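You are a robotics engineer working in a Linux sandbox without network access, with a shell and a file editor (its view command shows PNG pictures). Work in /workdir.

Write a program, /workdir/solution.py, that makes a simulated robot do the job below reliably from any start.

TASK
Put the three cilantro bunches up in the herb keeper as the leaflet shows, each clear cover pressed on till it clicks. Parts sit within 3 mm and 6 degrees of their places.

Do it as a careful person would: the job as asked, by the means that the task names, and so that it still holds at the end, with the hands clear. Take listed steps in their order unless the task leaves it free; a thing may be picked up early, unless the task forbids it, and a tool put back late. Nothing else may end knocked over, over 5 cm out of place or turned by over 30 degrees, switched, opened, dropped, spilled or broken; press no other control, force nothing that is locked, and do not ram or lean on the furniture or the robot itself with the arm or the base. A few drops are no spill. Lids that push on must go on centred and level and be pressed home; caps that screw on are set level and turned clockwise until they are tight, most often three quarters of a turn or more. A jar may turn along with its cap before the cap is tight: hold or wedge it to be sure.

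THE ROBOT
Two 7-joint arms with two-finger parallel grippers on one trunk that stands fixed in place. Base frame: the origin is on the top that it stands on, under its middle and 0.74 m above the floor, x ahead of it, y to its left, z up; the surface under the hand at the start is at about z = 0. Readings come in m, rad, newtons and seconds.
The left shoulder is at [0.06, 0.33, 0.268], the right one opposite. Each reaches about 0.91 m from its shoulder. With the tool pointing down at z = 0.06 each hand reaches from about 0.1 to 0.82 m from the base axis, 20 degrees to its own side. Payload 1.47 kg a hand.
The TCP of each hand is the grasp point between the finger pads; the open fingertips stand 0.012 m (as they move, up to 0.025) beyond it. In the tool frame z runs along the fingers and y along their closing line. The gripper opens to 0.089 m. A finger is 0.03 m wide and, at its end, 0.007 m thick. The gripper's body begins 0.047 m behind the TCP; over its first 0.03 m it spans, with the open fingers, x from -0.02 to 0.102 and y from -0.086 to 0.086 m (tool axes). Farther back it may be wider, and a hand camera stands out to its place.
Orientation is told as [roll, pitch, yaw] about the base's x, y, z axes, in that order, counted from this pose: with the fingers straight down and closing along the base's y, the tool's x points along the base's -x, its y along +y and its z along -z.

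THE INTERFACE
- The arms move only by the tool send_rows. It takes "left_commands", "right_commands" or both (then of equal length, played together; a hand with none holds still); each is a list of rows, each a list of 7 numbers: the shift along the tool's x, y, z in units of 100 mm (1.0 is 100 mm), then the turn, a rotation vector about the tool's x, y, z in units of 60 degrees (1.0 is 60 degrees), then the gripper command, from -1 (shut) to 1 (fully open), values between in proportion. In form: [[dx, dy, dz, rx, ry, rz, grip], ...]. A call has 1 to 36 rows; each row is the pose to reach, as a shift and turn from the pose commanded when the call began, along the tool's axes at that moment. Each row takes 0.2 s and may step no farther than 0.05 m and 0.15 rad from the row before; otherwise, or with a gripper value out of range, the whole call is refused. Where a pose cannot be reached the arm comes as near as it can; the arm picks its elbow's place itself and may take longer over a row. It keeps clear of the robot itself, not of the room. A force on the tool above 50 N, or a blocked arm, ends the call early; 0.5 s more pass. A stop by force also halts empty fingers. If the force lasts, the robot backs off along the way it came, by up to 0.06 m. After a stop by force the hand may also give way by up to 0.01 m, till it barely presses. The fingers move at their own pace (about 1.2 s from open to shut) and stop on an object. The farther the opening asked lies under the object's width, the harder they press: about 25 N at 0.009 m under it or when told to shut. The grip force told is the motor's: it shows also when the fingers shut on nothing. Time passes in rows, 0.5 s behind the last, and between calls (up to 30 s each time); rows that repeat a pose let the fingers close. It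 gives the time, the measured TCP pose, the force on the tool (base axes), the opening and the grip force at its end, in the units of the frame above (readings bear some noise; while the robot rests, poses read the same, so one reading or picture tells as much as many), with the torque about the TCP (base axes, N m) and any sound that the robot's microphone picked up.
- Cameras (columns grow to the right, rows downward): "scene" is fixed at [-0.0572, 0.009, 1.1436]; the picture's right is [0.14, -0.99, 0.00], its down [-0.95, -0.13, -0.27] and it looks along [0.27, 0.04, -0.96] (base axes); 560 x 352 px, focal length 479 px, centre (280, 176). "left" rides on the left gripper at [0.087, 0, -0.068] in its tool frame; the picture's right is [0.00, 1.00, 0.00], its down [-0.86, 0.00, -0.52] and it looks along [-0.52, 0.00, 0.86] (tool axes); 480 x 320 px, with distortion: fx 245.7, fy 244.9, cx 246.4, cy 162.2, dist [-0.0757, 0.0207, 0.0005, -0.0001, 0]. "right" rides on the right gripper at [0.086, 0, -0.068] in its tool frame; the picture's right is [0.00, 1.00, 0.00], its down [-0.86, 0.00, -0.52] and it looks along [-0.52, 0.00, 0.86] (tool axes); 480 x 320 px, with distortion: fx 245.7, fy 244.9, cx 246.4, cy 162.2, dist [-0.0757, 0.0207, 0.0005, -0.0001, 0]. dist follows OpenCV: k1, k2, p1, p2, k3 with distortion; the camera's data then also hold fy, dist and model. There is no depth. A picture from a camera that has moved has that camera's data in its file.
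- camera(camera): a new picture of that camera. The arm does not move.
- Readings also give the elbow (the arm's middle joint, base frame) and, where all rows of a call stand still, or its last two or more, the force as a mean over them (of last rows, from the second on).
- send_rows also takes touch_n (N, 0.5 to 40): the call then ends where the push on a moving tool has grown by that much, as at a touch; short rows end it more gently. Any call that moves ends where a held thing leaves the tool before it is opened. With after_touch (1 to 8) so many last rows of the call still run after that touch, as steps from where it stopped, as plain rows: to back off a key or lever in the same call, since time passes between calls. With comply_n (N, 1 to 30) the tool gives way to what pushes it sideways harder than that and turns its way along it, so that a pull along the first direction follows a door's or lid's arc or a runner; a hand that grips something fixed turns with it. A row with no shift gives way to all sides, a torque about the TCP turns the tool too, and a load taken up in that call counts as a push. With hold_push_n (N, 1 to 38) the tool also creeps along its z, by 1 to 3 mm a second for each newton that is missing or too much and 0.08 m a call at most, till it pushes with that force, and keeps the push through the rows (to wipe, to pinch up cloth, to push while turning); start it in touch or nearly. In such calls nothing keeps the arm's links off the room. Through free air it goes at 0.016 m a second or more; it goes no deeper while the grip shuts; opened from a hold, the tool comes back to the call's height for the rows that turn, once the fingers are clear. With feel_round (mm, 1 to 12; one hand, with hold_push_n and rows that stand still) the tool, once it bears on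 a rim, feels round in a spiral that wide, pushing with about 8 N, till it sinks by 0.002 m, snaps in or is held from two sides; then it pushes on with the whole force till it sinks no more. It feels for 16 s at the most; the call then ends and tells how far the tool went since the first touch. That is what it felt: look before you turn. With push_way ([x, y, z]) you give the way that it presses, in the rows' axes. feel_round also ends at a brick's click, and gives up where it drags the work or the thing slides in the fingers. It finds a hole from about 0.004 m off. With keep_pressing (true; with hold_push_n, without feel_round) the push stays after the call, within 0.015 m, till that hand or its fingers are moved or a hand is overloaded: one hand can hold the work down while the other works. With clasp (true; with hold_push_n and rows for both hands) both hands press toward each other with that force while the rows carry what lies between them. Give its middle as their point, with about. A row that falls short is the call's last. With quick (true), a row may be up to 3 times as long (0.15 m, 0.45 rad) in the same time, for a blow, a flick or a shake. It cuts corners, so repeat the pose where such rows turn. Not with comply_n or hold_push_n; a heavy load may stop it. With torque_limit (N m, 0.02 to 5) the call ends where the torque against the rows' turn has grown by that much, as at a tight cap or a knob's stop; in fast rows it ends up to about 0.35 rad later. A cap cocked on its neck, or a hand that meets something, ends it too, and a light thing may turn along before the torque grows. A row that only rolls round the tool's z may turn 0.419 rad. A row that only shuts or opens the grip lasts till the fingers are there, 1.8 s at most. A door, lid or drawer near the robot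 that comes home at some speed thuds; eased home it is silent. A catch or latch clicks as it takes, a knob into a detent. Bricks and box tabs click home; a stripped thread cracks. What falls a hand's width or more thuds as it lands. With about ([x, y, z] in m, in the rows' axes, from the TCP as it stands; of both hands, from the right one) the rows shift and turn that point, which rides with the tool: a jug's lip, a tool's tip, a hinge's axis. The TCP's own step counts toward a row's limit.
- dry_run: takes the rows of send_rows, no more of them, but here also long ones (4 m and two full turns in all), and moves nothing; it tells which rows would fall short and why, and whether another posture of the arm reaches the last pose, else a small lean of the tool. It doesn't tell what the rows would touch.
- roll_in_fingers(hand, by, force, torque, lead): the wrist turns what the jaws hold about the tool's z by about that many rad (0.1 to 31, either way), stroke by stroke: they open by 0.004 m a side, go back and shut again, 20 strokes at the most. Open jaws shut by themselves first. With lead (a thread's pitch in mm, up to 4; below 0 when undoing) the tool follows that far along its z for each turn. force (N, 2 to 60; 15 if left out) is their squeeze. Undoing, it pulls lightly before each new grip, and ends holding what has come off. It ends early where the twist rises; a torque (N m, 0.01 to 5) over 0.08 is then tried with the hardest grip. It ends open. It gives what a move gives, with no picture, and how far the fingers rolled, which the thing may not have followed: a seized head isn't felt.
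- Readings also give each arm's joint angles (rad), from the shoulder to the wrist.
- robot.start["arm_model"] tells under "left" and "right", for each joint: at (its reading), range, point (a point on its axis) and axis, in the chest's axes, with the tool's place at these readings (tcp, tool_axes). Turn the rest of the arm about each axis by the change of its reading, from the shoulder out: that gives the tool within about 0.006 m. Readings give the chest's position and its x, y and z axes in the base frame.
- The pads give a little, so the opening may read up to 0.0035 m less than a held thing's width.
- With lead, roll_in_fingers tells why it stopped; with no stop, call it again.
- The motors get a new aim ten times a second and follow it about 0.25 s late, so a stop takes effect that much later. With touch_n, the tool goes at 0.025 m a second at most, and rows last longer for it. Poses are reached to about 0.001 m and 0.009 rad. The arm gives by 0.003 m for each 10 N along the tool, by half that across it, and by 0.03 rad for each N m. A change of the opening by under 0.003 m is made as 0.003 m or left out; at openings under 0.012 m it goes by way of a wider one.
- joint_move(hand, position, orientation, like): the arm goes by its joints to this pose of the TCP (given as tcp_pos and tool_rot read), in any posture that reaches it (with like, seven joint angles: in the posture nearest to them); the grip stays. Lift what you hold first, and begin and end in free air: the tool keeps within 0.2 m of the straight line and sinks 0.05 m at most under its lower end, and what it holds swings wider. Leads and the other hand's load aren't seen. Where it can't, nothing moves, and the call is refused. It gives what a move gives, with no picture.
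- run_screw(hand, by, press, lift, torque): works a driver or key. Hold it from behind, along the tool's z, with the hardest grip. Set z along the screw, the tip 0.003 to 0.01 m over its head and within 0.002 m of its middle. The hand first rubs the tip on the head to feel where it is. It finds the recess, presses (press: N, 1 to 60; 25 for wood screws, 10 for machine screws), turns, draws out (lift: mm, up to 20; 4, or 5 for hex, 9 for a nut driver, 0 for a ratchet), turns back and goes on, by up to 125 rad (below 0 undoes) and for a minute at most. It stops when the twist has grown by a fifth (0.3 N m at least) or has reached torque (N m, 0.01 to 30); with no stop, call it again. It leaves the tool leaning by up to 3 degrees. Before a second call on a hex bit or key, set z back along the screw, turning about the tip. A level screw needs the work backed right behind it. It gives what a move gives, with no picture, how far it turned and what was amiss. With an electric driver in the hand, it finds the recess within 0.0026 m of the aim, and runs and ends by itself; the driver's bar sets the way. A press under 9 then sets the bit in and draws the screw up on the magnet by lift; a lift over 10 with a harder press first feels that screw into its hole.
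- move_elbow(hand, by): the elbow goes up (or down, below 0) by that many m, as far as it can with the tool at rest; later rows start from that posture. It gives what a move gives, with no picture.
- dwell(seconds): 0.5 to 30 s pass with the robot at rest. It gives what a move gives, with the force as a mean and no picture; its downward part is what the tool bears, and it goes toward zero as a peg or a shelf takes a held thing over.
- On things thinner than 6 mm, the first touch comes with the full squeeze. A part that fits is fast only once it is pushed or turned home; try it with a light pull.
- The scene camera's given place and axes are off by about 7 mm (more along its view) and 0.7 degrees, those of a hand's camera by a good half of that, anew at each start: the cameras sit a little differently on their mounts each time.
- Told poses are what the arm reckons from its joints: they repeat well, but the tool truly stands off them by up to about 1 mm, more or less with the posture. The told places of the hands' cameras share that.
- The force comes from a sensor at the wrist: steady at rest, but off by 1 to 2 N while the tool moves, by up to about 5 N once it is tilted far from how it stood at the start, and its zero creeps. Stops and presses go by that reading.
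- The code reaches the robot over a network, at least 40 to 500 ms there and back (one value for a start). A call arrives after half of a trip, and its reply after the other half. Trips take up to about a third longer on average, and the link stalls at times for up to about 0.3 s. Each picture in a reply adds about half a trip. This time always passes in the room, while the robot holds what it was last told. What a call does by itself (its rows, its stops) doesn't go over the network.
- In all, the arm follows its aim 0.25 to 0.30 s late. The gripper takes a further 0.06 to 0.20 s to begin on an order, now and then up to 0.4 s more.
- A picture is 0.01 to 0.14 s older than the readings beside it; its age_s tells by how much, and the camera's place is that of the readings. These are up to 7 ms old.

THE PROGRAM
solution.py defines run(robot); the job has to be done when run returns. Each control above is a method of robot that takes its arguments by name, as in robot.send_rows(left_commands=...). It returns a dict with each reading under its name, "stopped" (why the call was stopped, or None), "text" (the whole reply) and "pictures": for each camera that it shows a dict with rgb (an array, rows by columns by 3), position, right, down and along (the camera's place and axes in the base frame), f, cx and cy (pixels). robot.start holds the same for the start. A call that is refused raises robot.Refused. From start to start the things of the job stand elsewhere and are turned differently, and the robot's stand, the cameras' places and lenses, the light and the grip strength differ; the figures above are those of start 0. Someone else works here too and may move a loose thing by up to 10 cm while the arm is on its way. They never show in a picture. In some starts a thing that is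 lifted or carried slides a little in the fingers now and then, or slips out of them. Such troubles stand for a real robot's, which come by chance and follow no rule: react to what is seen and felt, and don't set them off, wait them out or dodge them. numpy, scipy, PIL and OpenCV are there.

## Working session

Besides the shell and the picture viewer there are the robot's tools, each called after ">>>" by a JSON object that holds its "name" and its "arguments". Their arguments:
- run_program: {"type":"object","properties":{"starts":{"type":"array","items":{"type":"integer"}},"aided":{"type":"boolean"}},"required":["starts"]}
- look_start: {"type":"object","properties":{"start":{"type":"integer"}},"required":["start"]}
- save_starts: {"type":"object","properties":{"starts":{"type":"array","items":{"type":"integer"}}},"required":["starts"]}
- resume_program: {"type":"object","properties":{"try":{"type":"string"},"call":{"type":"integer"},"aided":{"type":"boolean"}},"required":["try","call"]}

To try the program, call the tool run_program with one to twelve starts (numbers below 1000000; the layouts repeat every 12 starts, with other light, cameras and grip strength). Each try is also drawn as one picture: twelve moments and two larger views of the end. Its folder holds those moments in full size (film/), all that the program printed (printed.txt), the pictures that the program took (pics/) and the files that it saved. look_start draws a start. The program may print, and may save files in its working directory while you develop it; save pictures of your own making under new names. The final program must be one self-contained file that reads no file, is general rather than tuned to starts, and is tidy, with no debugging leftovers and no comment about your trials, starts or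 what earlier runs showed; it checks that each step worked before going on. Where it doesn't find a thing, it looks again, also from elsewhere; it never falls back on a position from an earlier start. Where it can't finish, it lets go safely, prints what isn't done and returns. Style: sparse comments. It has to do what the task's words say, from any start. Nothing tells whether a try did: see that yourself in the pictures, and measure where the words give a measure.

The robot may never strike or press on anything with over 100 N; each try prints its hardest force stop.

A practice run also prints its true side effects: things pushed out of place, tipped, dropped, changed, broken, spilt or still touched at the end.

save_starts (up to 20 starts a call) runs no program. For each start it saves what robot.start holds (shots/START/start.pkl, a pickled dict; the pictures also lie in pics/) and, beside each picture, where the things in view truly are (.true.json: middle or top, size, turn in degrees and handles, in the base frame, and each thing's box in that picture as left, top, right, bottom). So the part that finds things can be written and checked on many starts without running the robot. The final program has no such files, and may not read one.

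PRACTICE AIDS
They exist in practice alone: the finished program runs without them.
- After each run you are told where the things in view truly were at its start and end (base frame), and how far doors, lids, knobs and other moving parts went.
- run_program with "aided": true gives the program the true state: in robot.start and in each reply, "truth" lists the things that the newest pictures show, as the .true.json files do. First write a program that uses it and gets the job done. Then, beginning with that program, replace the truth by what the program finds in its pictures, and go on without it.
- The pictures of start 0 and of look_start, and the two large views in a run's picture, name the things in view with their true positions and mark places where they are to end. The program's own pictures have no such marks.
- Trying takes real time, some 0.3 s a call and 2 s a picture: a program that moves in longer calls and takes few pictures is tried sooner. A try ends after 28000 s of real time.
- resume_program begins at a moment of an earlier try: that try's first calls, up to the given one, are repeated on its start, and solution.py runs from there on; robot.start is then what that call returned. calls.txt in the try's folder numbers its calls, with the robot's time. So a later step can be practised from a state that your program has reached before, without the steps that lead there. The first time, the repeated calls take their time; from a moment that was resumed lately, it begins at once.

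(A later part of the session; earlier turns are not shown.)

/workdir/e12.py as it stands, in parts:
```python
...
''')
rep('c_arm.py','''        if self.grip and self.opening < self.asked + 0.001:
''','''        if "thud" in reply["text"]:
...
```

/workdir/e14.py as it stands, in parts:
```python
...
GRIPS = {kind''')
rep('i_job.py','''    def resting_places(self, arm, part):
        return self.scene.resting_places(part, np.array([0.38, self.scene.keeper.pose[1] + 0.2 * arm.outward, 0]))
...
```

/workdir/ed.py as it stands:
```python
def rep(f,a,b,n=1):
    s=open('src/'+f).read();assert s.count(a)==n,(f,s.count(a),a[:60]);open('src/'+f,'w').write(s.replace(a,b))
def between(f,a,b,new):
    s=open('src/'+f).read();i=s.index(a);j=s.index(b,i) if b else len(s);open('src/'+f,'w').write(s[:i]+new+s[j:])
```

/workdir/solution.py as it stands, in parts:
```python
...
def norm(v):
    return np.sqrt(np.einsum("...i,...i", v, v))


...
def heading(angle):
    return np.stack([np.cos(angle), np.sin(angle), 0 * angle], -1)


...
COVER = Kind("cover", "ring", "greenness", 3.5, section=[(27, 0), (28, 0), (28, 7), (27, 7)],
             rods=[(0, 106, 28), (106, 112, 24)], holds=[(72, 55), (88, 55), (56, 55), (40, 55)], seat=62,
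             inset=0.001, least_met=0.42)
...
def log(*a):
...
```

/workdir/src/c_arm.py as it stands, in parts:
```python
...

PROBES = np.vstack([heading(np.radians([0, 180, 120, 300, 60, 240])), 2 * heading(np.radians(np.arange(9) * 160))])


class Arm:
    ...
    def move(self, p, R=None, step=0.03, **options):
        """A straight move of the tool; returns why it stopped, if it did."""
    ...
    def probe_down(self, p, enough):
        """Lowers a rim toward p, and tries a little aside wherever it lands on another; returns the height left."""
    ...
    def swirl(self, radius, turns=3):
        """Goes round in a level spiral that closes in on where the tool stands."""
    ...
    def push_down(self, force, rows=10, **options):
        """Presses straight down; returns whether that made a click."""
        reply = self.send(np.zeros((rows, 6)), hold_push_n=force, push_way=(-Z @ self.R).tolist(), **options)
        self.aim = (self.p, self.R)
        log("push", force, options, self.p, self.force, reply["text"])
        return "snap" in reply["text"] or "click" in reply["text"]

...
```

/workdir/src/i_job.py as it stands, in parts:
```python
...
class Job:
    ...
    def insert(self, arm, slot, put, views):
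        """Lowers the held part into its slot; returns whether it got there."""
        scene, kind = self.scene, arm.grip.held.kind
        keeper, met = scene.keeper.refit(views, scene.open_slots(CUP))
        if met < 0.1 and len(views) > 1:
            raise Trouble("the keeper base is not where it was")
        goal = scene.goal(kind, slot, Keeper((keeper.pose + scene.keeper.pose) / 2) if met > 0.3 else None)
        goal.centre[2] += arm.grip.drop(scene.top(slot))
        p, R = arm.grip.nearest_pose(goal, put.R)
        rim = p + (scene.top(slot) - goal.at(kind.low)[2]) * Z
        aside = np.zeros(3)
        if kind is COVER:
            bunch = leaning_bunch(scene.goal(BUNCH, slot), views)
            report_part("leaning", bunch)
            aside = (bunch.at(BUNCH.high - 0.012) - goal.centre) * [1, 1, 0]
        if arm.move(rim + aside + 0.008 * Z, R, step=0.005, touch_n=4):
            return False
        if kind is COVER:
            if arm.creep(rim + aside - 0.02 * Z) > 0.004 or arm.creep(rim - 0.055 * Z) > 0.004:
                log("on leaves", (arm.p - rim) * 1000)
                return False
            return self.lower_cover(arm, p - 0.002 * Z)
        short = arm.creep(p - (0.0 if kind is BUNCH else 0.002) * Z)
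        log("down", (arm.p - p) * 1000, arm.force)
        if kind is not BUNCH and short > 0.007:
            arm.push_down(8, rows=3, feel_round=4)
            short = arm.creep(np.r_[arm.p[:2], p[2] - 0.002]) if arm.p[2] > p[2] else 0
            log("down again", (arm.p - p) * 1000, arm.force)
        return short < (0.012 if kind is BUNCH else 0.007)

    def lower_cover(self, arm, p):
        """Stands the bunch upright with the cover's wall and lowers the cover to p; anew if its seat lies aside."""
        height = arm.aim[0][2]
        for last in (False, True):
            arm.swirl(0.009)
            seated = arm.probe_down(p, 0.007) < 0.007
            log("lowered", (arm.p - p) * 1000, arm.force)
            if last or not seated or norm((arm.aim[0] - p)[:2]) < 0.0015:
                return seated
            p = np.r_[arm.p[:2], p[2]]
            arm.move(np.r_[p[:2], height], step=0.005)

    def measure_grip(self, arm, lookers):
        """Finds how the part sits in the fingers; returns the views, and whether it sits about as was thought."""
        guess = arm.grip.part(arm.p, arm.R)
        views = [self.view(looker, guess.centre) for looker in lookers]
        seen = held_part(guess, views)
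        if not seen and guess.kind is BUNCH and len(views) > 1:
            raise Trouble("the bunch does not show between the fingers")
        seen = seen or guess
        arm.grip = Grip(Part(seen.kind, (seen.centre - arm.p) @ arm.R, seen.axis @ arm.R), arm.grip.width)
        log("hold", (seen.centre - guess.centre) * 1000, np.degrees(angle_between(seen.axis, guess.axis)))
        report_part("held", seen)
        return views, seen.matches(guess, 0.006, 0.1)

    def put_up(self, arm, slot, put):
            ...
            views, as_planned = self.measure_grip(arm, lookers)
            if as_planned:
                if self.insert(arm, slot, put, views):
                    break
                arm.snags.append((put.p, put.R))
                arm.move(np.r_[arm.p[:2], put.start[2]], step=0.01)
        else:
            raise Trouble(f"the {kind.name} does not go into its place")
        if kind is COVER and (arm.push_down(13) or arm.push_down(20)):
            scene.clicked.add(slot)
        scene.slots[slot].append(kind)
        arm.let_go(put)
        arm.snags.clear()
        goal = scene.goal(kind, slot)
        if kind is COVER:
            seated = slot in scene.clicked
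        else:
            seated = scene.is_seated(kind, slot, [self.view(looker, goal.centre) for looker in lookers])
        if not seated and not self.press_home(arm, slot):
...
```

>>> {"name": "run_program", "arguments": {"starts": [253,256,259,261,263,260], "aided": true}}

```text
start 253: the program ran to its end; ended at 739 s after 435 calls; force stops 0; side effects: keeper cover2 is still touched; picture: runs/043_start253/film.png
truly, at the start (base frame, m): keeper cup middle [0.236, 0.124, 0.039], turned -21.0 degrees; stem holder middle [0.325, 0.099, 0.028], turned 97.0 degrees; cilantro bunch middle [0.3, -0.298, 0.03], turned -90.0 degrees; keeper cup middle [0.26, 0.216, 0.039], turned -93.0 degrees; stem holder middle [0.396, 0.175, 0.028], turned -18.0 degrees; cilantro bunch middle [0.3, -0.373, 0.03], turned -90.0 degrees; stem holder middle [0.414, 0.277, 0.028], turned -21.0 degrees; cilantro bunch middle [0.3, -0.448, 0.03], turned -90.0 degrees; clear cover middle [0.408, -0.287, 0.038], turned 163.0 degrees; clear cover middle [0.45, -0.164, 0.028], turned 89.0 degrees; clear cover middle [0.448, -0.503, 0.037], turned 177.0 degrees; herb keeper base middle [0.35, -0.074, 0.016], turned -90.0 degrees; herb keeper leaflet middle [0.603, 0.149, 0.133], turned -82.0 degrees; cup board middle [0.315, 0.213, 0.005], turned -93.0 degrees; herb board middle [0.353, -0.373, 0.011], turned -90.0 degrees
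truly, at the end (base frame, m): keeper cup middle [0.236, 0.124, 0.039], turned -21.0 degrees; stem holder middle [0.349, -0.157, 0.064], turned 134.0 degrees; cilantro bunch middle [0.348, -0.158, 0.09], turned 19.0 degrees; keeper cup middle [0.349, -0.158, 0.043], turned -79.0 degrees; stem holder middle [0.396, 0.175, 0.028], turned -18.0 degrees; cilantro bunch middle [0.3, -0.373, 0.03], turned -90.0 degrees; stem holder middle [0.415, 0.277, 0.028], turned -21.0 degrees; cilantro bunch middle [0.3, -0.448, 0.03], turned -90.0 degrees; clear cover middle [0.406, -0.287, 0.037], turned 163.0 degrees; clear cover middle [0.45, -0.164, 0.028], turned 89.0 degrees; clear cover middle [0.349, -0.157, 0.119], turned -2.0 degrees; herb keeper base middle [0.35, -0.074, 0.016], turned -90.0 degrees; herb board middle [0.353, -0.373, 0.011], turned -90.0 degrees; cup board middle [0.315, 0.213, 0.005], turned -93.0 degrees; herb keeper leaflet middle [0.603, 0.149, 0.133], turned -82.0 degrees
EXC <run_path>.Abort: done

start 256: the program ran to its end; ended at 716 s after 305 calls; force stops 0; side effects: none; picture: runs/043_start256/film.png
truly, at the start (base frame, m): keeper cup middle [0.193, 0.099, 0.035], turned -99.0 degrees; stem holder middle [0.413, 0.129, 0.028], turned 25.0 degrees; cilantro bunch middle [0.285, -0.311, 0.03], turned -85.0 degrees; keeper cup middle [0.26, 0.226, 0.039], turned -90.0 degrees; stem holder middle [0.339, 0.329, 0.028], turned -13.0 degrees; cilantro bunch middle [0.291, -0.386, 0.03], turned -85.0 degrees; keeper cup middle [0.227, 0.312, 0.039], turned 134.0 degrees; stem holder middle [0.436, 0.336, 0.023], turned 54.0 degrees; cilantro bunch middle [0.298, -0.461, 0.03], turned -85.0 degrees; clear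 cover middle [0.413, -0.286, 0.038], turned 57.0 degrees; clear cover middle [0.469, -0.366, 0.038], turned -166.0 degrees; clear cover middle [0.484, -0.48, 0.038], turned -43.0 degrees; herb keeper base middle [0.35, -0.074, 0.016], turned -90.0 degrees; herb keeper leaflet middle [0.584, 0.059, 0.133], turned -91.0 degrees; cup board middle [0.315, 0.226, 0.005], turned -90.0 degrees; herb board middle [0.344, -0.381, 0.011], turned -85.0 degrees
truly, at the end (base frame, m): keeper cup middle [0.193, 0.099, 0.035], turned -99.0 degrees; stem holder middle [0.35, -0.158, 0.064], turned 13.0 degrees; cilantro bunch middle [0.351, -0.159, 0.09], turned -136.0 degrees; keeper cup middle [0.351, -0.158, 0.043], turned -99.0 degrees; stem holder middle [0.339, 0.329, 0.028], turned -13.0 degrees; cilantro bunch middle [0.291, -0.386, 0.03], turned -85.0 degrees; keeper cup middle [0.227, 0.312, 0.039], turned 134.0 degrees; stem holder middle [0.436, 0.336, 0.023], turned 54.0 degrees; cilantro bunch middle [0.298, -0.461, 0.03], turned -85.0 degrees; clear cover middle [0.405, -0.23, 0.033], turned 105.0 degrees; clear cover middle [0.351, -0.158, 0.119], turned 169.0 degrees; clear cover middle [0.489, -0.483, 0.037], turned -38.0 degrees; herb keeper base middle [0.35, -0.074, 0.016], turned -90.0 degrees; herb board middle [0.344, -0.382, 0.011], turned -85.0 degrees; herb keeper leaflet middle [0.584, 0.059, 0.133], turned -91.0 degrees; cup board middle [0.315, 0.226, 0.005], turned -90.0 degrees
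EXC <run_path>.Abort: done

start 259: the program ran to its end; ended at 580 s after 243 calls; force stops 0; side effects: none; picture: runs/043_start259/film.png
truly, at the start (base frame, m): keeper cup middle [0.408, 0.253, 0.039], turned 0.0 degrees; stem holder middle [0.335, 0.146, 0.028], turned -123.0 degrees; cilantro bunch middle [0.302, -0.281, 0.03], turned -98.0 degrees; keeper cup middle [0.26, 0.226, 0.039], turned -90.0 degrees; stem holder middle [0.329, 0.279, 0.028], turned -178.0 degrees; cilantro bunch middle [0.291, -0.355, 0.03], turned -98.0 degrees; keeper cup middle [0.193, 0.321, 0.035], turned -99.0 degrees; stem holder middle [0.345, 0.396, 0.022], turned -166.0 degrees; cilantro bunch middle [0.281, -0.43, 0.03], turned -98.0 degrees; clear cover middle [0.483, -0.216, 0.028], turned 158.0 degrees; clear cover middle [0.448, -0.377, 0.066], turned -98.0 degrees; clear cover middle [0.435, -0.466, 0.066], turned -98.0 degrees; herb keeper base middle [0.35, -0.074, 0.016], turned -90.0 degrees; herb keeper leaflet middle [0.62, 0.15, 0.133], turned -99.0 degrees; cup board middle [0.315, 0.226, 0.005], turned -90.0 degrees
truly, at the end (base frame, m): keeper cup middle [0.349, -0.158, 0.043], turned 5.0 degrees; stem holder middle [0.349, -0.158, 0.064], turned -132.0 degrees; cilantro bunch middle [0.35, -0.158, 0.09], turned -130.0 degrees; keeper cup middle [0.26, 0.226, 0.039], turned -90.0 degrees; stem holder middle [0.329, 0.279, 0.028], turned -178.0 degrees; cilantro bunch middle [0.291, -0.355, 0.03], turned -98.0 degrees; keeper cup middle [0.193, 0.321, 0.035], turned -99.0 degrees; stem holder middle [0.345, 0.396, 0.022], turned -166.0 degrees; cilantro bunch middle [0.281, -0.43, 0.03], turned -98.0 degrees;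 clear cover middle [0.483, -0.216, 0.028], turned 158.0 degrees; clear cover middle [0.448, -0.377, 0.066], turned -98.0 degrees; clear cover middle [0.349, -0.158, 0.118], turned -87.0 degrees; herb keeper base middle [0.35, -0.074, 0.016], turned -90.0 degrees; herb board middle [0.344, -0.363, 0.011], turned -98.0 degrees; herb keeper leaflet middle [0.62, 0.15, 0.133], turned -99.0 degrees; cup board middle [0.315, 0.226, 0.005], turned -90.0 degrees
EXC <run_path>.Abort: done

start 261: the program ran to its end; ended at 692 s after 348 calls; force stops 0; side effects: none; picture: runs/043_start261/film.png
truly, at the start (base frame, m): keeper cup middle [0.254, 0.137, 0.039], turned -88.0 degrees; stem holder middle [0.398, 0.114, 0.028], turned 32.0 degrees; cilantro bunch middle [0.3, -0.306, 0.03], turned -92.0 degrees; keeper cup middle [0.23, 0.209, 0.039], turned -176.0 degrees; stem holder middle [0.344, 0.23, 0.028], turned 152.0 degrees; cilantro bunch middle [0.297, -0.381, 0.03], turned -92.0 degrees; keeper cup middle [0.205, 0.311, 0.039], turned 169.0 degrees; stem holder middle [0.37, 0.346, 0.028], turned -78.0 degrees; cilantro bunch middle [0.294, -0.455, 0.03], turned -92.0 degrees; clear cover middle [0.428, -0.269, 0.038], turned -7.0 degrees; clear cover middle [0.42, -0.36, 0.038], turned -109.0 degrees; clear cover middle [0.484, -0.47, 0.038], turned -32.0 degrees; herb keeper base middle [0.35, -0.074, 0.016], turned -90.0 degrees; cup board middle [0.306, 0.229, 0.005], turned -88.0 degrees; herb keeper leaflet middle [0.605, 0.159, 0.133], turned -82.0 degrees
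truly, at the end (base frame, m): keeper cup middle [0.314, 0.177, 0.039], turned -82.0 degrees; stem holder middle [0.398, 0.114, 0.028], turned 32.0 degrees; cilantro bunch middle [0.35, -0.156, 0.09], turned 11.0 degrees; keeper cup middle [0.35, -0.158, 0.043], turned -166.0 degrees; stem holder middle [0.344, 0.23, 0.028], turned 152.0 degrees; cilantro bunch middle [0.297, -0.38, 0.029], turned -93.0 degrees; keeper cup middle [0.205, 0.311, 0.039], turned 169.0 degrees; stem holder middle [0.349, -0.157, 0.064], turned -80.0 degrees; cilantro bunch middle [0.294, -0.455, 0.03], turned -92.0 degrees; clear cover middle [0.35, -0.158, 0.119], turned 69.0 degrees; clear cover middle [0.408, -0.356, 0.038], turned 165.0 degrees; clear cover middle [1.346, -0.311, 0.028], turned -170.0 degrees; herb keeper base middle [0.35, -0.074, 0.016], turned -90.0 degrees; herb keeper leaflet middle [0.605, 0.159, 0.133], turned -82.0 degrees; herb board middle [0.35, -0.383, 0.011], turned -92.0 degrees; cup board middle [0.306, 0.229, 0.005], turned -88.0 degrees
Looking again, as the cup could not be gripped
EXC <run_path>.Abort: done

start 263: the program ran to its end; ended at 706 s after 307 calls; force stops 0; side effects: none; picture: runs/043_start263/film.png
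truly, at the start (base frame, m): keeper cup middle [0.272, 0.11, 0.039], turned 11.0 degrees; stem holder middle [0.389, 0.108, 0.028], turned -59.0 degrees; cilantro bunch middle [0.292, -0.289, 0.03], turned -90.0 degrees; keeper cup middle [0.217, 0.192, 0.039], turned -110.0 degrees; stem holder middle [0.373, 0.376, 0.024], turned 22.0 degrees; cilantro bunch middle [0.292, -0.364, 0.03], turned -90.0 degrees; keeper cup middle [0.26, 0.416, 0.026], turned 167.0 degrees; stem holder middle [0.345, 0.295, 0.028], turned 89.0 degrees; cilantro bunch middle [0.292, -0.439, 0.03], turned -90.0 degrees; clear cover middle [0.465, -0.262, 0.038], turned 147.0 degrees; clear cover middle [0.438, -0.382, 0.038], turned -174.0 degrees; clear cover middle [0.472, -0.479, 0.038], turned -45.0 degrees; herb keeper base middle [0.35, -0.074, 0.016], turned -90.0 degrees; cup board middle [0.319, 0.229, 0.005], turned -91.0 degrees; herb keeper leaflet middle [0.608, 0.129, 0.133], turned -83.0 degrees
truly, at the end (base frame, m): keeper cup middle [0.351, -0.16, 0.043], turned 11.0 degrees; stem holder middle [0.352, -0.159, 0.064], turned -21.0 degrees; cilantro bunch middle [0.35, -0.159, 0.09], turned -141.0 degrees; keeper cup middle [0.217, 0.192, 0.039], turned -110.0 degrees; stem holder middle [0.373, 0.376, 0.024], turned 22.0 degrees; cilantro bunch middle [0.292, -0.364, 0.03], turned -90.0 degrees; keeper cup middle [0.26, 0.416, 0.026], turned 167.0 degrees; stem holder middle [0.345, 0.295, 0.028], turned 89.0 degrees; cilantro bunch middle [0.292, -0.439, 0.03], turned -90.0 degrees; clear cover middle [0.461, -0.259, 0.038], turned 145.0 degrees; clear cover middle [0.393, -0.384, 0.038], turned -178.0 degrees; clear cover middle [0.351, -0.16, 0.118],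 turned -89.0 degrees; herb keeper base middle [0.35, -0.074, 0.016], turned -90.0 degrees; herb board middle [0.345, -0.364, 0.011], turned -90.0 degrees; cup board middle [0.319, 0.229, 0.005], turned -91.0 degrees; herb keeper leaflet middle [0.608, 0.129, 0.133], turned -83.0 degrees
truly, parts that move: top right island unit drawer slides from 0 (shut) to 475 (open) mm: 0 at the start, 0 to 0 on the way, 0 at the end
EXC <run_path>.Abort: done

start 260: the program ran to its end; ended at 702 s after 347 calls; force stops 0; side effects: none; picture: runs/043_start260/film.png
truly, at the start (base frame, m): keeper cup middle [0.24, 0.03, 0.026], turned 177.0 degrees; stem holder middle [0.36, 0.105, 0.028], turned 98.0 degrees; cilantro bunch middle [0.292, -0.289, 0.03], turned -90.0 degrees; keeper cup middle [0.222, 0.238, 0.039], turned 63.0 degrees; stem holder middle [0.385, 0.212, 0.028], turned -14.0 degrees; cilantro bunch middle [0.292, -0.364, 0.03], turned -90.0 degrees; keeper cup middle [0.266, 0.422, 0.026], turned -41.0 degrees; stem holder middle [0.427, 0.357, 0.024], turned 91.0 degrees; cilantro bunch middle [0.292, -0.439, 0.03], turned -90.0 degrees; clear cover middle [0.496, -0.14, 0.028], turned 52.0 degrees; clear cover middle [0.432, -0.352, 0.038], turned 166.0 degrees; clear cover middle [0.45, -0.454, 0.066], turned -90.0 degrees; herb keeper base middle [0.35, -0.074, 0.016], turned -90.0 degrees; glass lid middle [0.38, 0.73, 0.2], turned -86.0 degrees; herb keeper leaflet middle [0.601, 0.198, 0.133], turned -78.0 degrees; ladle middle [0.625, 0.67, 0.204], turned 94.0 degrees
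truly, at the end (base frame, m): keeper cup middle [0.24, 0.03, 0.026], turned 177.0 degrees; stem holder middle [0.35, -0.158, 0.064], turned 72.0 degrees; cilantro bunch middle [0.292, -0.289, 0.03], turned -90.0 degrees; keeper cup middle [0.35, -0.159, 0.043], turned 56.0 degrees; stem holder middle [0.385, 0.212, 0.028], turned -14.0 degrees; cilantro bunch middle [0.35, -0.158, 0.09], turned 73.0 degrees; keeper cup middle [0.266, 0.422, 0.026], turned -41.0 degrees; cilantro bunch middle [0.204, -0.148, 0.02], turned -2.0 degrees; clear cover middle [0.496, -0.14, 0.028], turned 52.0 degrees; clear cover middle [0.441, -0.305, 0.038], turned 80.0 degrees; clear cover middle [0.35, -0.159, 0.118], turned -86.0 degrees; herb keeper base middle [0.35, -0.074, 0.016], turned -90.0 degrees; herb board middle [0.345, -0.364, 0.011], turned -90.0 degrees; cup board middle [0.309, 0.222, 0.005], turned -93.0 degrees; herb keeper leaflet middle [0.601, 0.198, 0.133], turned -78.0 degrees
truly, parts that move: top right island unit drawer slides from 0 (shut) to 475 (open) mm: 0 at the start, 0 to 0 on the way, 0 at the end
Looking again, as the cup could not be gripped
Looking again, as there is no way to the keeper with the bunch
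Looking again, as the cover slipped out of the fingers
EXC <run_path>.Abort: done
```

```bash
cd /workdir; for d in runs/043_start*; do echo $d; grep "^@@" $d/log.txt | python3 -c "
import sys,re,math
row=''
for l in sys.stdin:
    tag=l.split()[1];m=re.findall(r'\(\[(.*?)\], (\d+)\)',l)
    if not m:
        if tag=='case': print(row) if row else 0;row='e%s '%l.split()[2]
        else: row+=' '.join(l.split()[1:])+' '
        continue
    b,h,c=[(eval(a),int(t)) for a,t in m]
    rest=l[l.rindex(')')+1:].split()
    s='%s b%.1f/%d'%(tag[:5],math.hypot(*b[0][:2]),b[1])
    if h[0][2]!=64 or h[1]>1: s+=' H%d/%d'%(h[0][2],h[1])
    if tag=='down': s+=' sh%.0f n%s'%(float(rest[0]),rest[1])
    row+=s+' | '
print(row)
"; done; grep -E "MOVED.*cover|^take|TROUBLE|^runs" runs/043_start261/log.txt | cut -c1-150 | head -40
```

```text
runs/043_start253
e0 swirl b1.4/0 | down b1.0/0 sh4 n0 | result True 
e2.0 swirl b1.0/0 | down b3.6/3 sh4 n0 | result True 
e3.0 swirl b3.6/5 | down b4.5/3 H65/2 sh8 n16 | result False 
e4.0 swirl b1.4/4 | down b2.0/1 sh7 n23 | result False 
e2.5 swirl b2.2/0 | down b1.4/0 sh7 n0 | result True 
e2.0 swirl b2.0/4 | down b1.0/0 sh7 n20 | result False 
e3.0 swirl b4.1/5 | down b1.0/0 sh7 n14 | swirl b1.0/0 | down b1.0/0 sh7 n15 | result False 
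e3.5 swirl b3.2/4 | down b2.2/0 sh7 n23 | result False 
runs/043_start256
e0 swirl b1.0/0 | down b1.0/0 sh4 n0 | result True 
e2.0 swirl b1.0/0 | down b1.0/0 sh4 n11 | result True 
e3.0 swirl b2.2/3 | down b3.2/3 sh4 n7 | swirl b1.0/0 | down b1.0/0 sh4 n0 | result True 
e4.0 swirl b3.6/5 | down b2.8/4 sh4 n8 | swirl b1.0/0 | down b1.0/0 sh4 n0 | result True 
e2.5 swirl b4.1/4 | down b5.0/3 sh4 n9 | swirl b1.0/0 | down b2.0/0 sh4 n1 | result True 
e2.0 swirl b2.0/0 | down b1.4/0 sh4 n0 | result True 
e3.0 swirl b4.2/2 | down b2.2/0 sh4 n4 | result True click False end b2.0/0 | 
runs/043_start259
e0 swirl b1.4/0 | down b0.0/0 sh2 n0 | result True 
e2.0 swirl b1.0/0 | down b4.1/4 H65/2 sh3 n1 | result True 
e3.0 swirl b0.0/1 | down b4.5/3 sh3 n0 | result True 
e4.0 swirl b0.0/2 | down b4.1/4 sh3 n0 | result True 
e2.5 swirl b2.8/4 | down b0.0/0 sh3 n4 | swirl b0.0/0 | down b0.0/0 sh2 n0 | result True 
e2.0 swirl b0.0/1 | down b2.0/0 sh2 n4 | result True 
e3.0 swirl b2.8/4 | down b2.8/3 sh3 n0 | result True 
e3.5 swirl b2.8/4 | down b3.2/4 sh3 n2 | swirl b2.0/0 | down b4.1/3 sh3 n0 | result True 
e2.5 swirl b0.0/1 | down b0.0/1 sh3 n0 | result True 
e2.0 swirl b0.0/1 | down b1.0/0 sh3 n0 | result True click True end b1.0/0 | 
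runs/043_start260
e0 swirl b0.0/0 | down b0.0/0 sh4 n0 | result True 
e2.0 swirl b2.0/0 | down b1.4/0 sh4 n0 | result True 
e3.0 swirl b2.2/0 | down b1.0/0 sh4 n0 | result True 
e4.0 swirl b2.0/5 | down b1.4/3 sh4 n7 | swirl b0.0/0 | down b0.0/0 sh4 n0 | result True 
e2.5 swirl b1.0/0 | down b1.4/0 sh4 n0 | result True 
e2.0 swirl b2.2/0 | down b1.0/0 sh5 n0 | result True click True end b1.0/0 | 
runs/043_start261
e0 swirl b2.0/0 | down b1.0/0 sh3 n0 | result True 
e2.0 swirl b1.0/0 | down b1.4/0 sh3 n2 | result True 
e3.0 swirl b2.2/5 | down b1.4/3 sh3 n10 | swirl b2.2/0 | down b2.2/0 sh3 n0 | result True click False end b3.0/0 | 
runs/043_start263
e0 swirl b1.4/0 | down b1.0/0 sh3 n0 | result True 
e2.0 swirl b3.0/0 | down b1.0/0 sh3 n0 | result True 
e3.0 swirl b1.4/0 | down b2.2/0 sh3 n3 | swirl b2.2/0 | down b2.2/0 sh3 n0 | result True 
e4.0 swirl b3.2/5 | down b2.0/3 sh3 n4 | swirl b2.2/0 | down b2.2/0 sh3 n0 | result True 
e2.5 swirl b3.6/3 | down b3.0/3 sh3 n1 | result True 
e2.0 swirl b2.2/0 | down b1.4/0 sh3 n3 | result True 
e3.0 swirl b3.0/4 | down b3.2/3 sh3 n3 | result True 
e3.5 swirl b1.0/0 | down b3.0/3 sh3 n2 | result True click True end b1.0/0 | 
take left cup [0.253, 0.1387, 0.04] [0.0019, -0.0014, 1.0] grip [0.0, 0.0, 0.0211] [0.0, 0.0, -1.0] costs 0.0 0.2741 R [-0.0019, 0.0014, -1.0] [0.9397
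TROUBLE the cup could not be gripped [0.253, 0.1387, 0.04]
take left cup [0.2293, 0.2102, 0.041] [-0.0036, -0.0046, 1.0] grip [-0.0043, 0.0, 0.0205] [0.2588, 0.0, -0.9659] costs 0.048 0.1444 R [-0.2207, 0.1339
take left stem holder [0.3693, 0.3471, 0.0294] [0.0123, -0.0134, 0.9998] grip [-0.0034, 0.0, 0.0186] [0.2588, 0.0, -0.9659] costs 0.048 0.3264 R [-0.2
take right bunch [0.2886, -0.3052, 0.0287] [0.9988, -0.0487, -0.0067] grip [-0.0097, 0.0, 0.0103] [-0.9659, 0.0, -0.2588] costs 0.2083 1.1242 R [-0.26
  MOVED call 154 send_rows clear cover [0.431, -0.23, 0.028] 90
  MOVED call 154 send_rows clear cover [0.408, -0.356, 0.038] 90
  MOVED call 154 send_rows clear cover [0.968, -0.379, 0.028] 90
  MOVED call 155 joint_move clear cover [1.2, -0.3, 0.0] 90
  MOVED call 156 joint_move clear cover [1.3, -0.3, 0.0] 90
  MOVED call 157 joint_move clear cover [1.3, -0.3, 0.0] 90
take right cover [0.3773, -0.2329, 0.0279] [0.9987, 0.0508, 0.0006] grip [0.0692, 0.0, 0.0582] [-0.8192, 0.0, -0.5736] costs 1.145 0.6227 R [-0.5651, 
```

```bash
cd /workdir; grep -n -B22 -A10 "0.968" runs/043_start261/log.txt | cut -c1-260; sed -n 148,158p runs/043_start261/calls.txt; grep -E "^runs|MOVED.*cover" runs/038_start261/log.txt | cut -c1-120 | head; grep -B8 -A3 TROUBLE runs/043_start260/log.txt | grep -v "^way\|  pic" | cut -c1-200; grep -A8 "^take left cup .0.253" runs/043_start261/log.txt | cut -c1-200
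```

```text
202-held fits 0.6534 0.6534 [0.0, 0.0, 0.0] 0.8115
203-hold [0.0927, 0.2274, -0.8824] 0.2028
204-   TRUE held stem holder [0.35, -0.159, 0.134] tilt 0 est-true [-0.6, 0.9, 0.5] 0.2
205-base from here [1.3, 1.9, -2.5, 0.3] 0.7612
206-down [-0.2, -0.0, -1.8] [-0.3, 0.3, 0.1]
207-  pic 39 call 140
208-  pic 40 call 141
209-   TRUE put stem holder [0.35, -0.159, 0.064] tilt 0 est-true [-0.3, 1.0, -0.0] 1.1
210-seated stem holder 0.6749 0.7165 [0.0009, 0.0012, -0.0] [-0.0154, -0.0099, 0.9998]
211-  snap 3
212-way () False 1
213-travel left 1 miss 0.0165 t 282.0
214-take right bunch [0.2886, -0.3052, 0.0287] [0.9988, -0.0487, -0.0067] grip [-0.0097, 0.0, 0.0103] [-0.9659, 0.0, -0.2588] costs 0.2083 1.1242 R [-0.265, 0.0129, -0.9642] [-0.963, 0.047, 0.2653]
215-way () False 1
216-travel right 1 miss 0.0046 t 308.7
217-  pic 41 call 149
218-confirm bunch [0.289, -0.3056, 0.0288] [0.9985, -0.0473, -0.0273] 1 met 0.6384 0.8855
219-   TRUE before bunch [0.3, -0.306, 0.03] tilt 90 est-true [-0.9, 0.1, -1.2] 90.9
220-at part [-0.1595, 0.2119, -0.0717] [0.3, 0.2, -0.1]
221-shut 0.0112 [0.1, 0.3, -0.1]
222-  MOVED call 154 send_rows clear cover [0.431, -0.23, 0.028] 90
223-  MOVED call 154 send_rows clear cover [0.408, -0.356, 0.038] 90
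224:  MOVED call 154 send_rows clear cover [0.968, -0.379, 0.028] 90
225-lifted 0.0112 [0.3, -0.1, -0.3]
226-way () True 1
227-  MOVED call 155 joint_move clear cover [1.2, -0.3, 0.0] 90
228-  MOVED call 156 joint_move clear cover [1.3, -0.3, 0.0] 90
229-  MOVED call 157 joint_move clear cover [1.3, -0.3, 0.0] 90
230-travel right 1 miss 0.0105 t 333.2
231-put 2 1.5793 [0.1677, 0.9513, -0.2588] [-0.0449, -0.2549, -0.9659]
232-way (0.25, 0.4, 0.6) False 2
233-travel left 2 miss 0.0351 t 337.6
234-watcher [-0.8979, 0.1234, 0.4226] 0.23 across 0.9993 sight 0.0183 behind 1.0
--
332-identify cover [0.3933, -0.2753, 0.0057] [0.0093, -0.1139, 0.9935] 2 0.1682 met 0.2459 0.1602 -0.2904
333-identify cover [0.3608, -0.2743, -0.0108] [-0.3451, -0.058, 0.9368] 3 0.1418 met 0.283 0.1793 0.0336
334-identify cover [0.425, -0.1838, 0.0146] [0.0233, 0.015, 0.9996] 3 0.1479 met 0.1148 0.099 -0.2222
335-loose st(396,115,29|0|0.81) st(342,231,29|1|0.77) cu(204,312,41|0|0.75) cu(313,178,40|0|0.73) bu(282,-455,29|88|0.54) bu(285,-380,29|90|0.59) co(420,-305,37|90|0.74) co(377,-233,28|90|0.68) cpu 62
336-way () False 1
337-travel right 1 miss 0.008 t 402.8
338-  pic 61 call 205
339-way () False 1
340-travel right 1 miss 0.0191 t 404.8
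341-  pic 62 call 207
342-way () False 1
343-travel right 1 miss 0.0128 t 406.9
344-  pic 63 call 209
345-confirm bunch [0.2845, -0.3799, 0.0288] [0.9989, -0.0264, 0.0399] 2 met 0.7373 0.6855
346-confirm cover [0.4199, -0.3059, 0.0373] [-0.2657, -0.9639, -0.0183] 2 met 0.7669 0.8878
347-confirm cover [0.3773, -0.2329, 0.0279] [0.9987, 0.0508, 0.0006] 3 met 0.6772 0.5129
348-identify cover [0.3188, -0.3408, 0.0104] [0.0546, 0.0324, 0.998] 2 0.1458 met 0.1955 0.1572 0.0216
349-identify cover [0.3242, -0.2325, 0.0175] [-0.0106, 0.0155, 0.9998] 3 0.1234 met 0.2463 0.1252 -0.1925
350-identify cover [0.3557, 0.0599, 0.0201] [-0.0115, -0.1714, 0.9851] 2 0.1267 met 0.1386 0.0736 0.2737
351-identify cover [0.3637, -0.3561, 0.008] [0.0467, -0.0233, 0.9986] 2 0.1211 met 0.1597 0.1156 0.0267
352-identify cover [0.2648, -0.2771, 0.0134] [-0.0015, -0.03, 0.9995] 2 0.1017 met 0.1414 0.0619 -0.1069
353-identify cover [0.2748, -0.0844, 0.0027] [0.0128, 0.0469, 0.9988] 2 0.2936 met 0.3919 0.2929 0.03
354:identify cover [0.3891, -0.2745, 0.0448] [-0.9688, -0.225, -0.1043] 3 0.1277 met 0.1371 0.1715 -0.0933
355-identify cover [0.4423, -0.3185, 0.032] [-0.5812, -0.8137, 0.0104] 2 0.1882 met 0.249 0.1964 0.1506
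356-identify cover [0.2759, -0.4073, 0.035] [0.9993, 0.0361, 0.0107] 2 0.1294 met 0.2171 0.1349 -0.0367
357-identify cover [0.3718, -0.2342, 0.0285] [0.9398, 0.3385, -0.0477] 3 0.1691 met 0.2482 0.1454 0.2273
358-identify cover [0.4186, -0.2909, 0.0405] [-0.4511, 0.8925, 0.0038] 3 0.1336 met 0.1257 0.1502 0.135
359-identify cover [0.2949, -0.4005, 0.0377] [0.9759, 0.1582, 0.1506] 2 0.18 met 0.1977 0.0875 0.2376
360-identify cover [0.3642, -0.2662, 0.0228] [-0.6037, 0.7958, 0.0479] 3 0.1114 met 0.0968 0.1009 -0.0067
361-loose st(396,115,29|0|0.81) st(342,231,29|1|0.77) cu(204,312,41|0|0.75) cu(313,178,40|0|0.73) bu(282,-455,29|88|0.54) bu(284,-380,29|88|0.74) co(420,-306,37|91|0.77) co(377,-233,28|90|0.68) cpu 65
362-way () False 1
363-travel right 1 miss 0.0072 t 414.3
364-  pic 64 call 212
--
424-travel right 1 miss 0.0551 t 476.9
425-way () False 1
426-travel left 1 miss 0.1801 t 482.7
427-  pic 75 call 253
428-way () False 1
429-travel left 1 miss 0.0316 t 486.2
430-  pic 76 call 255
431-no way left 0
432-no way left 0
433-no way left 0
434-confirm stem holder [0.3974, 0.1152, 0.0296] [0.0194, 0.0132, 0.9997] 2 met 0.7322 0.7878
435-loose st(342,231,29|1|0.77) cu(204,312,41|0|0.75) cu(313,178,40|0|0.73) bu(282,-455,29|88|0.54) bu(284,-380,29|88|0.74) co(420,-306,37|91|0.77) co(377,-233,28|90|0.68) st(397,115,30|1|0.73) cpu 74
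436-way () False 1
437-travel left 1 miss 0.0424 t 490.0
438-  pic 77 call 257
439-way () False 1
440-travel left 1 miss 0.0272 t 492.0
441-  pic 78 call 259
442-way () False 1
443-travel left 1 miss 0.0069 t 494.1
444-  pic 79 call 261
445-confirm stem holder [0.342, 0.2331, 0.0276] [0.0771, -0.1824, 0.9802] 3 met 0.525 0.6361
446:confirm cup [0.3137, 0.1775, 0.0408] [0.0011, -0.0097, 1.0] 3 met 0.7235 0.9686
447-confirm stem holder [0.3967, 0.1147, 0.0289] [0.0023, -0.004, 1.0] 3 met 0.8511 0.8705
448-identify cover [0.4906, 0.1805, 0.0077] [-0.0865, -0.0835, 0.9927] 2 0.1257 met 0.19 0.1279 -0.0893
449-identify cover [0.3496, 0.2542, 0.0051] [-0.0153, 0.0611, 0.998] 3 0.1867 met 0.2162 0.1283 0.1238
450-identify cover [0.3769, 0.1204, 0.0003] [-0.0855, -0.0351, 0.9957] 3 0.2018 met 0.1748 0.2228 0.0452
451-identify cover [0.4133, 0.1087, 0.0219] [0.9662, 0.2292, 0.1182] 3 0.1204 met 0.1989 0.1481 -0.0527
452-identify cover [0.4082, 0.1374, 0.043] [0.9995, 0.0233, -0.0203] 3 0.1023 met 0.1246 0.1248 0.0096
453-identify cover [0.3827, 0.1292, 0.0422] [0.994, -0.0726, 0.0815] 3 0.1017 met 0.1229 0.0426 0.1383
454-identify cover [0.3851, 0.1258, 0.0215] [0.2666, -0.9572, -0.1125] 3 0.1265 met 0.1956 0.1071 -0.0653
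455-identify cover [0.3841, 0.1036, 0.0337] [0.9898, 0.1157, 0.0826] 3 0.1081 met 0.1365 0.0835 0.1633
456-loose cu(204,312,41|0|0.75) bu(282,-455,29|88|0.54) bu(284,-380,29|88|0.74) co(420,-306,37|91|0.77) co(377,-233,28|90|0.68) st(342,233,28|11|0.53) cu(314,178,41|1|0.72) st(397,115,29|0|0.85) cpu 76
148 310.3 s send_rows
149 310.4 s camera
150 314.7 s send_rows
151 320.8 s send_rows
152 322.0 s send_rows
153 323.1 s send_rows
154 325.9 s send_rows
155 327.8 s joint_move
156 329.6 s joint_move
157 331.4 s joint_move
158 333.2 s joint_move
runs [inf, np.float64(0.014796122871141036), np.float64(0.08539652955751573)]
  MOVED call 209 send_rows clear cover [0.429, -0.229, 0.028] 90
  MOVED call 209 send_rows clear cover [0.46, -0.371, 0.038] 90
  MOVED call 215 send_rows clear cover [0.451, -0.368, 0.038] 90
  MOVED call 405 send_rows clear cover [0.448, -0.367, 0.038] 90
travel left 1 miss 0.0209 t 127.9
confirm cup [0.221, 0.2374, 0.0408] [0.0004, 0.0013, 1.0] 1 met 0.8571 0.9785
   TRUE before cup [0.222, 0.238, 0.039] tilt 0 est-true [-0.8, -0.7, 1.0] 0.2
  MOVED call 71 send_rows keeper cup [0.271, 0.229, 0.039] 0
at part [-0.3835, 0.2164, 0.265] [0.1, 0.1, 0.0]
shut 0.0467 [0.4, -0.1, -0.2]
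TROUBLE the cup could not be gripped [0.2214, 0.2372, 0.04]
travel left 1 miss 0.015 t 149.8
--
watcher [0.417, 0.8047, 0.4226] 0.23 across 0.9989 sight 0.0178 behind 1.0
stems 10.0906 32.0 0.004 -0.004
hold [-7.4, 4.3, -1.5] 31.9913
   TRUE held bunch [0.336, -0.151, 0.198] tilt 32 est-true [1.6, -1.0, -2.1] 32.0
travel left 1 miss 0.0177 t 334.5
TROUBLE there is no way to the keeper with the bunch None
travel right 1 miss 0.014 t 339.4
lay down [0.2, -0.16, 0.021] [0.0, 1.0, 0.0]
--
travel right 1 miss 0.0134 t 477.1
confirm cover [0.451, -0.4546, 0.0138] [-0.0057, -0.0066, 1.0] 1 met 0.6752 0.6976
   TRUE before cover [0.45, -0.454, 0.066] tilt 0 est-true [-0.2, 2.2, 0.1] 2.9
at part [0.0783, -0.145, -0.4486] [0.3, 0.1, -0.2]
shut 0.056 [-0.3, 0.0, 0.3]
  MOVED call 269 send_rows clear cover [0.441, -0.305, 0.038] 90
  STOP call 269 send_rows stopped in row 9 (right hand): the held thing left the tool; the commanded pose is now the measured one [-0.005, -0.817, -0.021, 2.136, -0.014, 1.826, 2.073] [1.401, 0.602, -
TROUBLE the cover slipped out of the fingers [0.4493, -0.4493, 0.1139]
travel right 1 miss 0.0995 t 495.2
take left cup [0.253, 0.1387, 0.04] [0.0019, -0.0014, 1.0] grip [0.0, 0.0, 0.0211] [0.0, 0.0, -1.0] costs 0.0 0.2741 R [-0.0019, 0.0014, -1.0] [0.9397, -0.342, -0.0022]
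way () False 1
travel left 1 miss 0.0042 t 136.0
  pic 24 call 72
confirm cup [0.2534, 0.1379, 0.0399] [0.0117, 0.0011, 0.9999] 1 met 0.79 0.9627
   TRUE before cup [0.254, 0.137, 0.039] tilt 0 est-true [-1.1, 1.3, -0.0] 0.4
  MOVED call 73 send_rows keeper cup [0.314, 0.177, 0.039] 0
at part [0.4351, -0.2133, 0.1322] [-0.1, 0.1, 0.4]
shut 0.0469 [-0.2, 0.0, 0.3]
```

View /workdir/runs/043_start261/film.png

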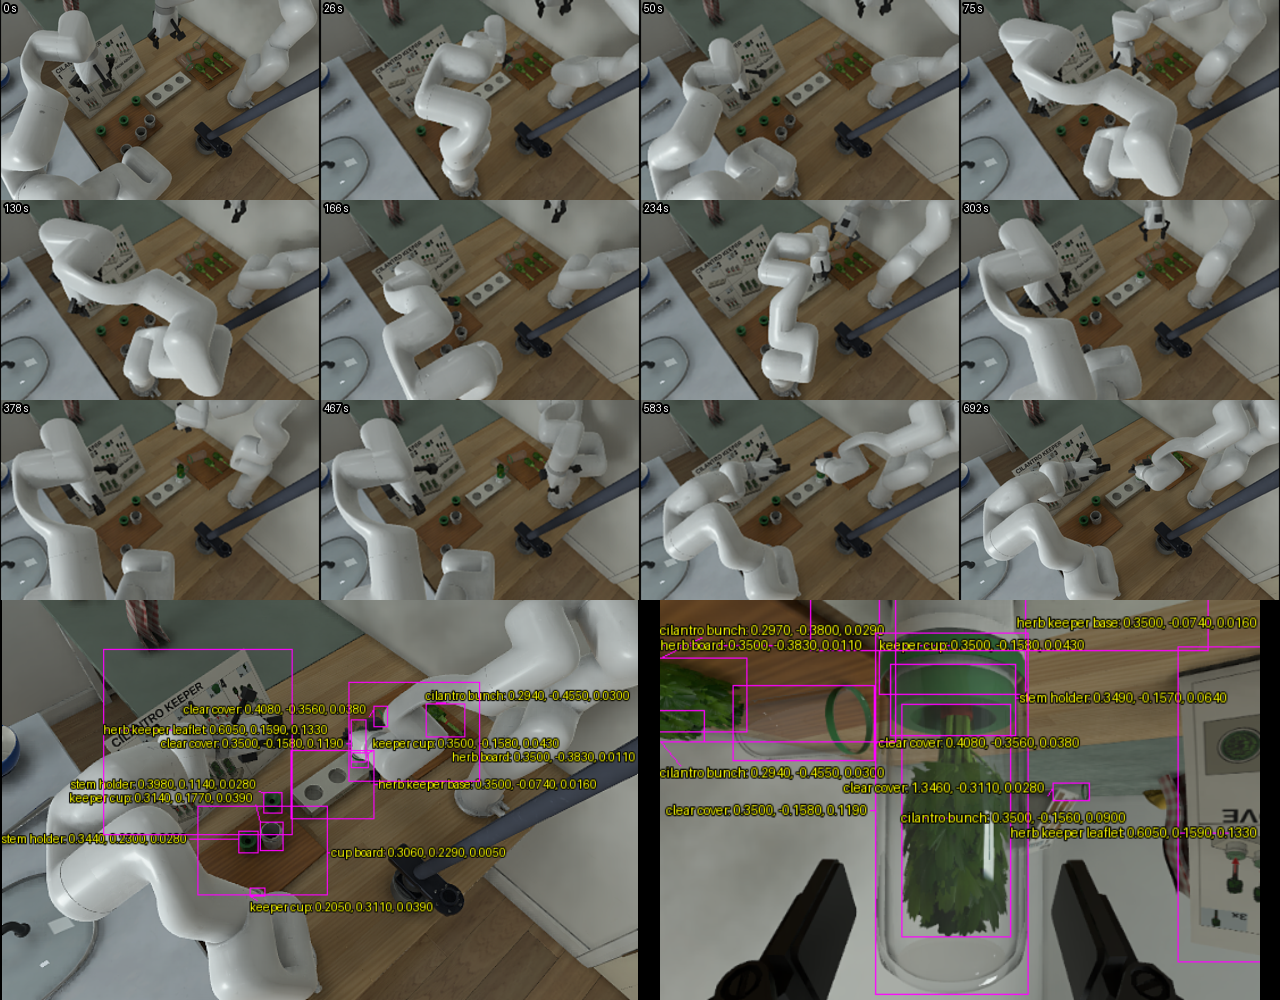

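```bash
cd /workdir; python3 - <<'E'
from ed import *
between('i_job.py','    def lower_cover','    def measure_grip','''    def press_on(self, arm, slot, p):
        """Stands the bunch upright with the cover's wall, lowers the cover to p and presses it on."""
        height = arm.aim[0][2]
        for last in (False, True):
            arm.swirl(0.009)
            short = arm.probe_down(p, 0.008)
            log("lowered", (arm.p - p) * 1000, arm.force)
            if last or short > 0.016 or norm((arm.aim[0] - p)[:2]) < 0.0015:
                break
            p = np.r_[arm.p[:2], p[2]]  # the seat lies aside, so the bunch was left leaning
            arm.move(np.r_[p[:2], height], step=0.005)
        if short < 0.016 and (arm.push_down(13) or arm.push_down(20)):
            self.scene.clicked.add(slot)
        return short < 0.008 or slot in self.scene.clicked

''')
rep('i_job.py','self.lower_cover(arm, p - 0.002 * Z)','self.press_on(arm, slot, p - 0.002 * Z)')
rep('i_job.py','''        if kind is COVER and (arm.push_down(13) or arm.push_down(20)):
            scene.clicked.add(slot)
''','')
rep('c_arm.py','''PROBES = np.vstack([heading(np.radians([0, 180, 120, 300, 60, 240])), 2 * heading(np.radians(np.arange(9) * 160))])
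''','''PROBES = np.vstack([heading(np.radians([0, 180, 120, 300, 60, 240])), 2 * heading(np.radians(np.arange(9) * 160)),
                    np.zeros(3)])
''')
E
cat ed.py; diff -r src_v11 src; python3 fin.py solution.py; python3 -m py_compile solution.py; awk 'length>120' solution.py; grep -n "log(\|report" solution.py; wc -l solution.py
```

```text
def rep(f,a,b,n=1):
    s=open('src/'+f).read();assert s.count(a)==n,(f,s.count(a),a[:60]);open('src/'+f,'w').write(s.replace(a,b))
def between(f,a,b,new):
    s=open('src/'+f).read();i=s.index(a);j=s.index(b,i) if b else len(s);open('src/'+f,'w').write(s[:i]+new+s[j:])
diff -r src_v11/c_arm.py src/c_arm.py
2a3,6
> PROBES = np.vstack([heading(np.radians([0, 180, 120, 300, 60, 240])), 2 * heading(np.radians(np.arange(9) * 160)),
>                     np.zeros(3)])
> 
> 
65a70,86
> 
>     def probe_down(self, p, enough):
>         """Lowers a rim toward p, and tries a little aside wherever it lands on another; returns the height left."""
>         short, aside = self.creep(p), np.zeros(3)
>         for _ in range(3):
>             p, landed = p + aside, short
>             for aside in PROBES * (0.0018 if short > 0.016 else 0.0011):
>                 if short < enough:
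>                     return short
>                 self.move(np.r_[(p + aside)[:2], self.p[2] + 0.0025])
>                 short = self.creep(p + aside)
>                 log("probe", aside * 1000, short * 1000, self.force)
>                 if short < landed - 0.005:
>                     break
>             else:
>                 break
>         return short
diff -r src_v11/g_plan.py src/g_plan.py
15c15,16
<         R = frame_about(part.axis) @ rot_z(rolls) @ frame_about(self.held.axis, Y).T
---
>         across = Y if abs(self.held.axis[1]) < 0.7 else X
>         R = frame_about(part.axis) @ rot_z(rolls) @ frame_about(self.held.axis, across).T
52a54,57
>     length = kind.high - kind.low
>     for axis in (Y, -Y) if length < FULL_OPENING - 0.02 else ():  # end to end, for a part that lies against something
>         grips += [Grip(Part(kind, (finger_tip(length) - depth) * Z, axis), length, 2.5 - 50 * depth)
>                   for depth in (0.004, -0.004)]
diff -r src_v11/i_job.py src/i_job.py
377c377
<             arm.swirl(0.009)  # its wall stands the bunch upright
---
>             return self.press_on(arm, slot, p - 0.002 * Z)
380,384c380,383
<         for reach in {CUP: (4,), HOLDER: (4,), BUNCH: (), COVER: (5, 9)}[kind]:
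<             if short > 0.007:
<                 arm.push_down(8, rows=3, feel_round=reach)
<                 short = arm.creep(np.r_[arm.p[:2], p[2] - 0.002]) if arm.p[2] > p[2] else 0
<                 log("down again", (arm.p - p) * 1000, arm.force)
---
>         if kind is not BUNCH and short > 0.007:
>             arm.push_down(8, rows=3, feel_round=4)
>             short = arm.creep(np.r_[arm.p[:2], p[2] - 0.002]) if arm.p[2] > p[2] else 0
>             log("down again", (arm.p - p) * 1000, arm.force)
386a386,400
>     def press_on(self, arm, slot, p):
>         """Stands the bunch upright with the cover's wall, lowers the cover to p and presses it on."""
>         height = arm.aim[0][2]
>         for last in (False, True):
>             arm.swirl(0.009)
>             short = arm.probe_down(p, 0.008)
>             log("lowered", (arm.p - p) * 1000, arm.force)
>             if last or short > 0.016 or norm((arm.aim[0] - p)[:2]) < 0.0015:
>                 break
>             p = np.r_[arm.p[:2], p[2]]  # the seat lies aside, so the bunch was left leaning
>             arm.move(np.r_[p[:2], height], step=0.005)
>         if short < 0.016 and (arm.push_down(13) or arm.push_down(20)):
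>             self.scene.clicked.add(slot)
>         return short < 0.008 or slot in self.scene.clicked
> 
420,421d433
<         if kind is COVER and (arm.push_down(13) or arm.push_down(20)):
<             scene.clicked.add(slot)
unused in edges {'channel', 'x'}
unused in edges {'channel', 'x'}
unused in place {'view'}
unused in place {'view'}
unused const _
2185 lines; longest 120
589:        return cv2.split(np.log(cv2.GaussianBlur(np.float32(self.raw) / self.white, (0, 0), 0.7) + 3))
2184 solution.py
```

```bash
cd /workdir; cp -r src src_v13; cp solution.py final_v13.py; sed -n '/def press_on/,/def measure_grip/p;/def probe_down/,/def swirl/p' solution.py
```

```text
    def probe_down(self, p, enough):
        """Lowers a rim toward p, and tries a little aside wherever it lands on another; returns the height left."""
        short, aside = self.creep(p), np.zeros(3)
        for _ in range(3):
            p, landed = p + aside, short
            for aside in PROBES * (0.0018 if short > 0.016 else 0.0011):
                if short < enough:
                    return short
                self.move(np.r_[(p + aside)[:2], self.p[2] + 0.0025])
                short = self.creep(p + aside)
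                if short < landed - 0.005:
                    break
            else:
                break
        return short

    def swirl(self, radius, turns=3):
    def press_on(self, arm, slot, p):
        """Stands the bunch upright with the cover's wall, lowers the cover to p and presses it on."""
        height = arm.aim[0][2]
        for last in (False, True):
            arm.swirl(0.009)
            short = arm.probe_down(p, 0.008)
            if last or short > 0.016 or norm((arm.aim[0] - p)[:2]) < 0.0015:
                break
            p = np.r_[arm.p[:2], p[2]]  # the seat lies aside, so the bunch was left leaning
            arm.move(np.r_[p[:2], height], step=0.005)
        if short < 0.016 and (arm.push_down(13) or arm.push_down(20)):
            self.scene.clicked.add(slot)
        return short < 0.008 or slot in self.scene.clicked

    def measure_grip(self, arm, lookers):
```

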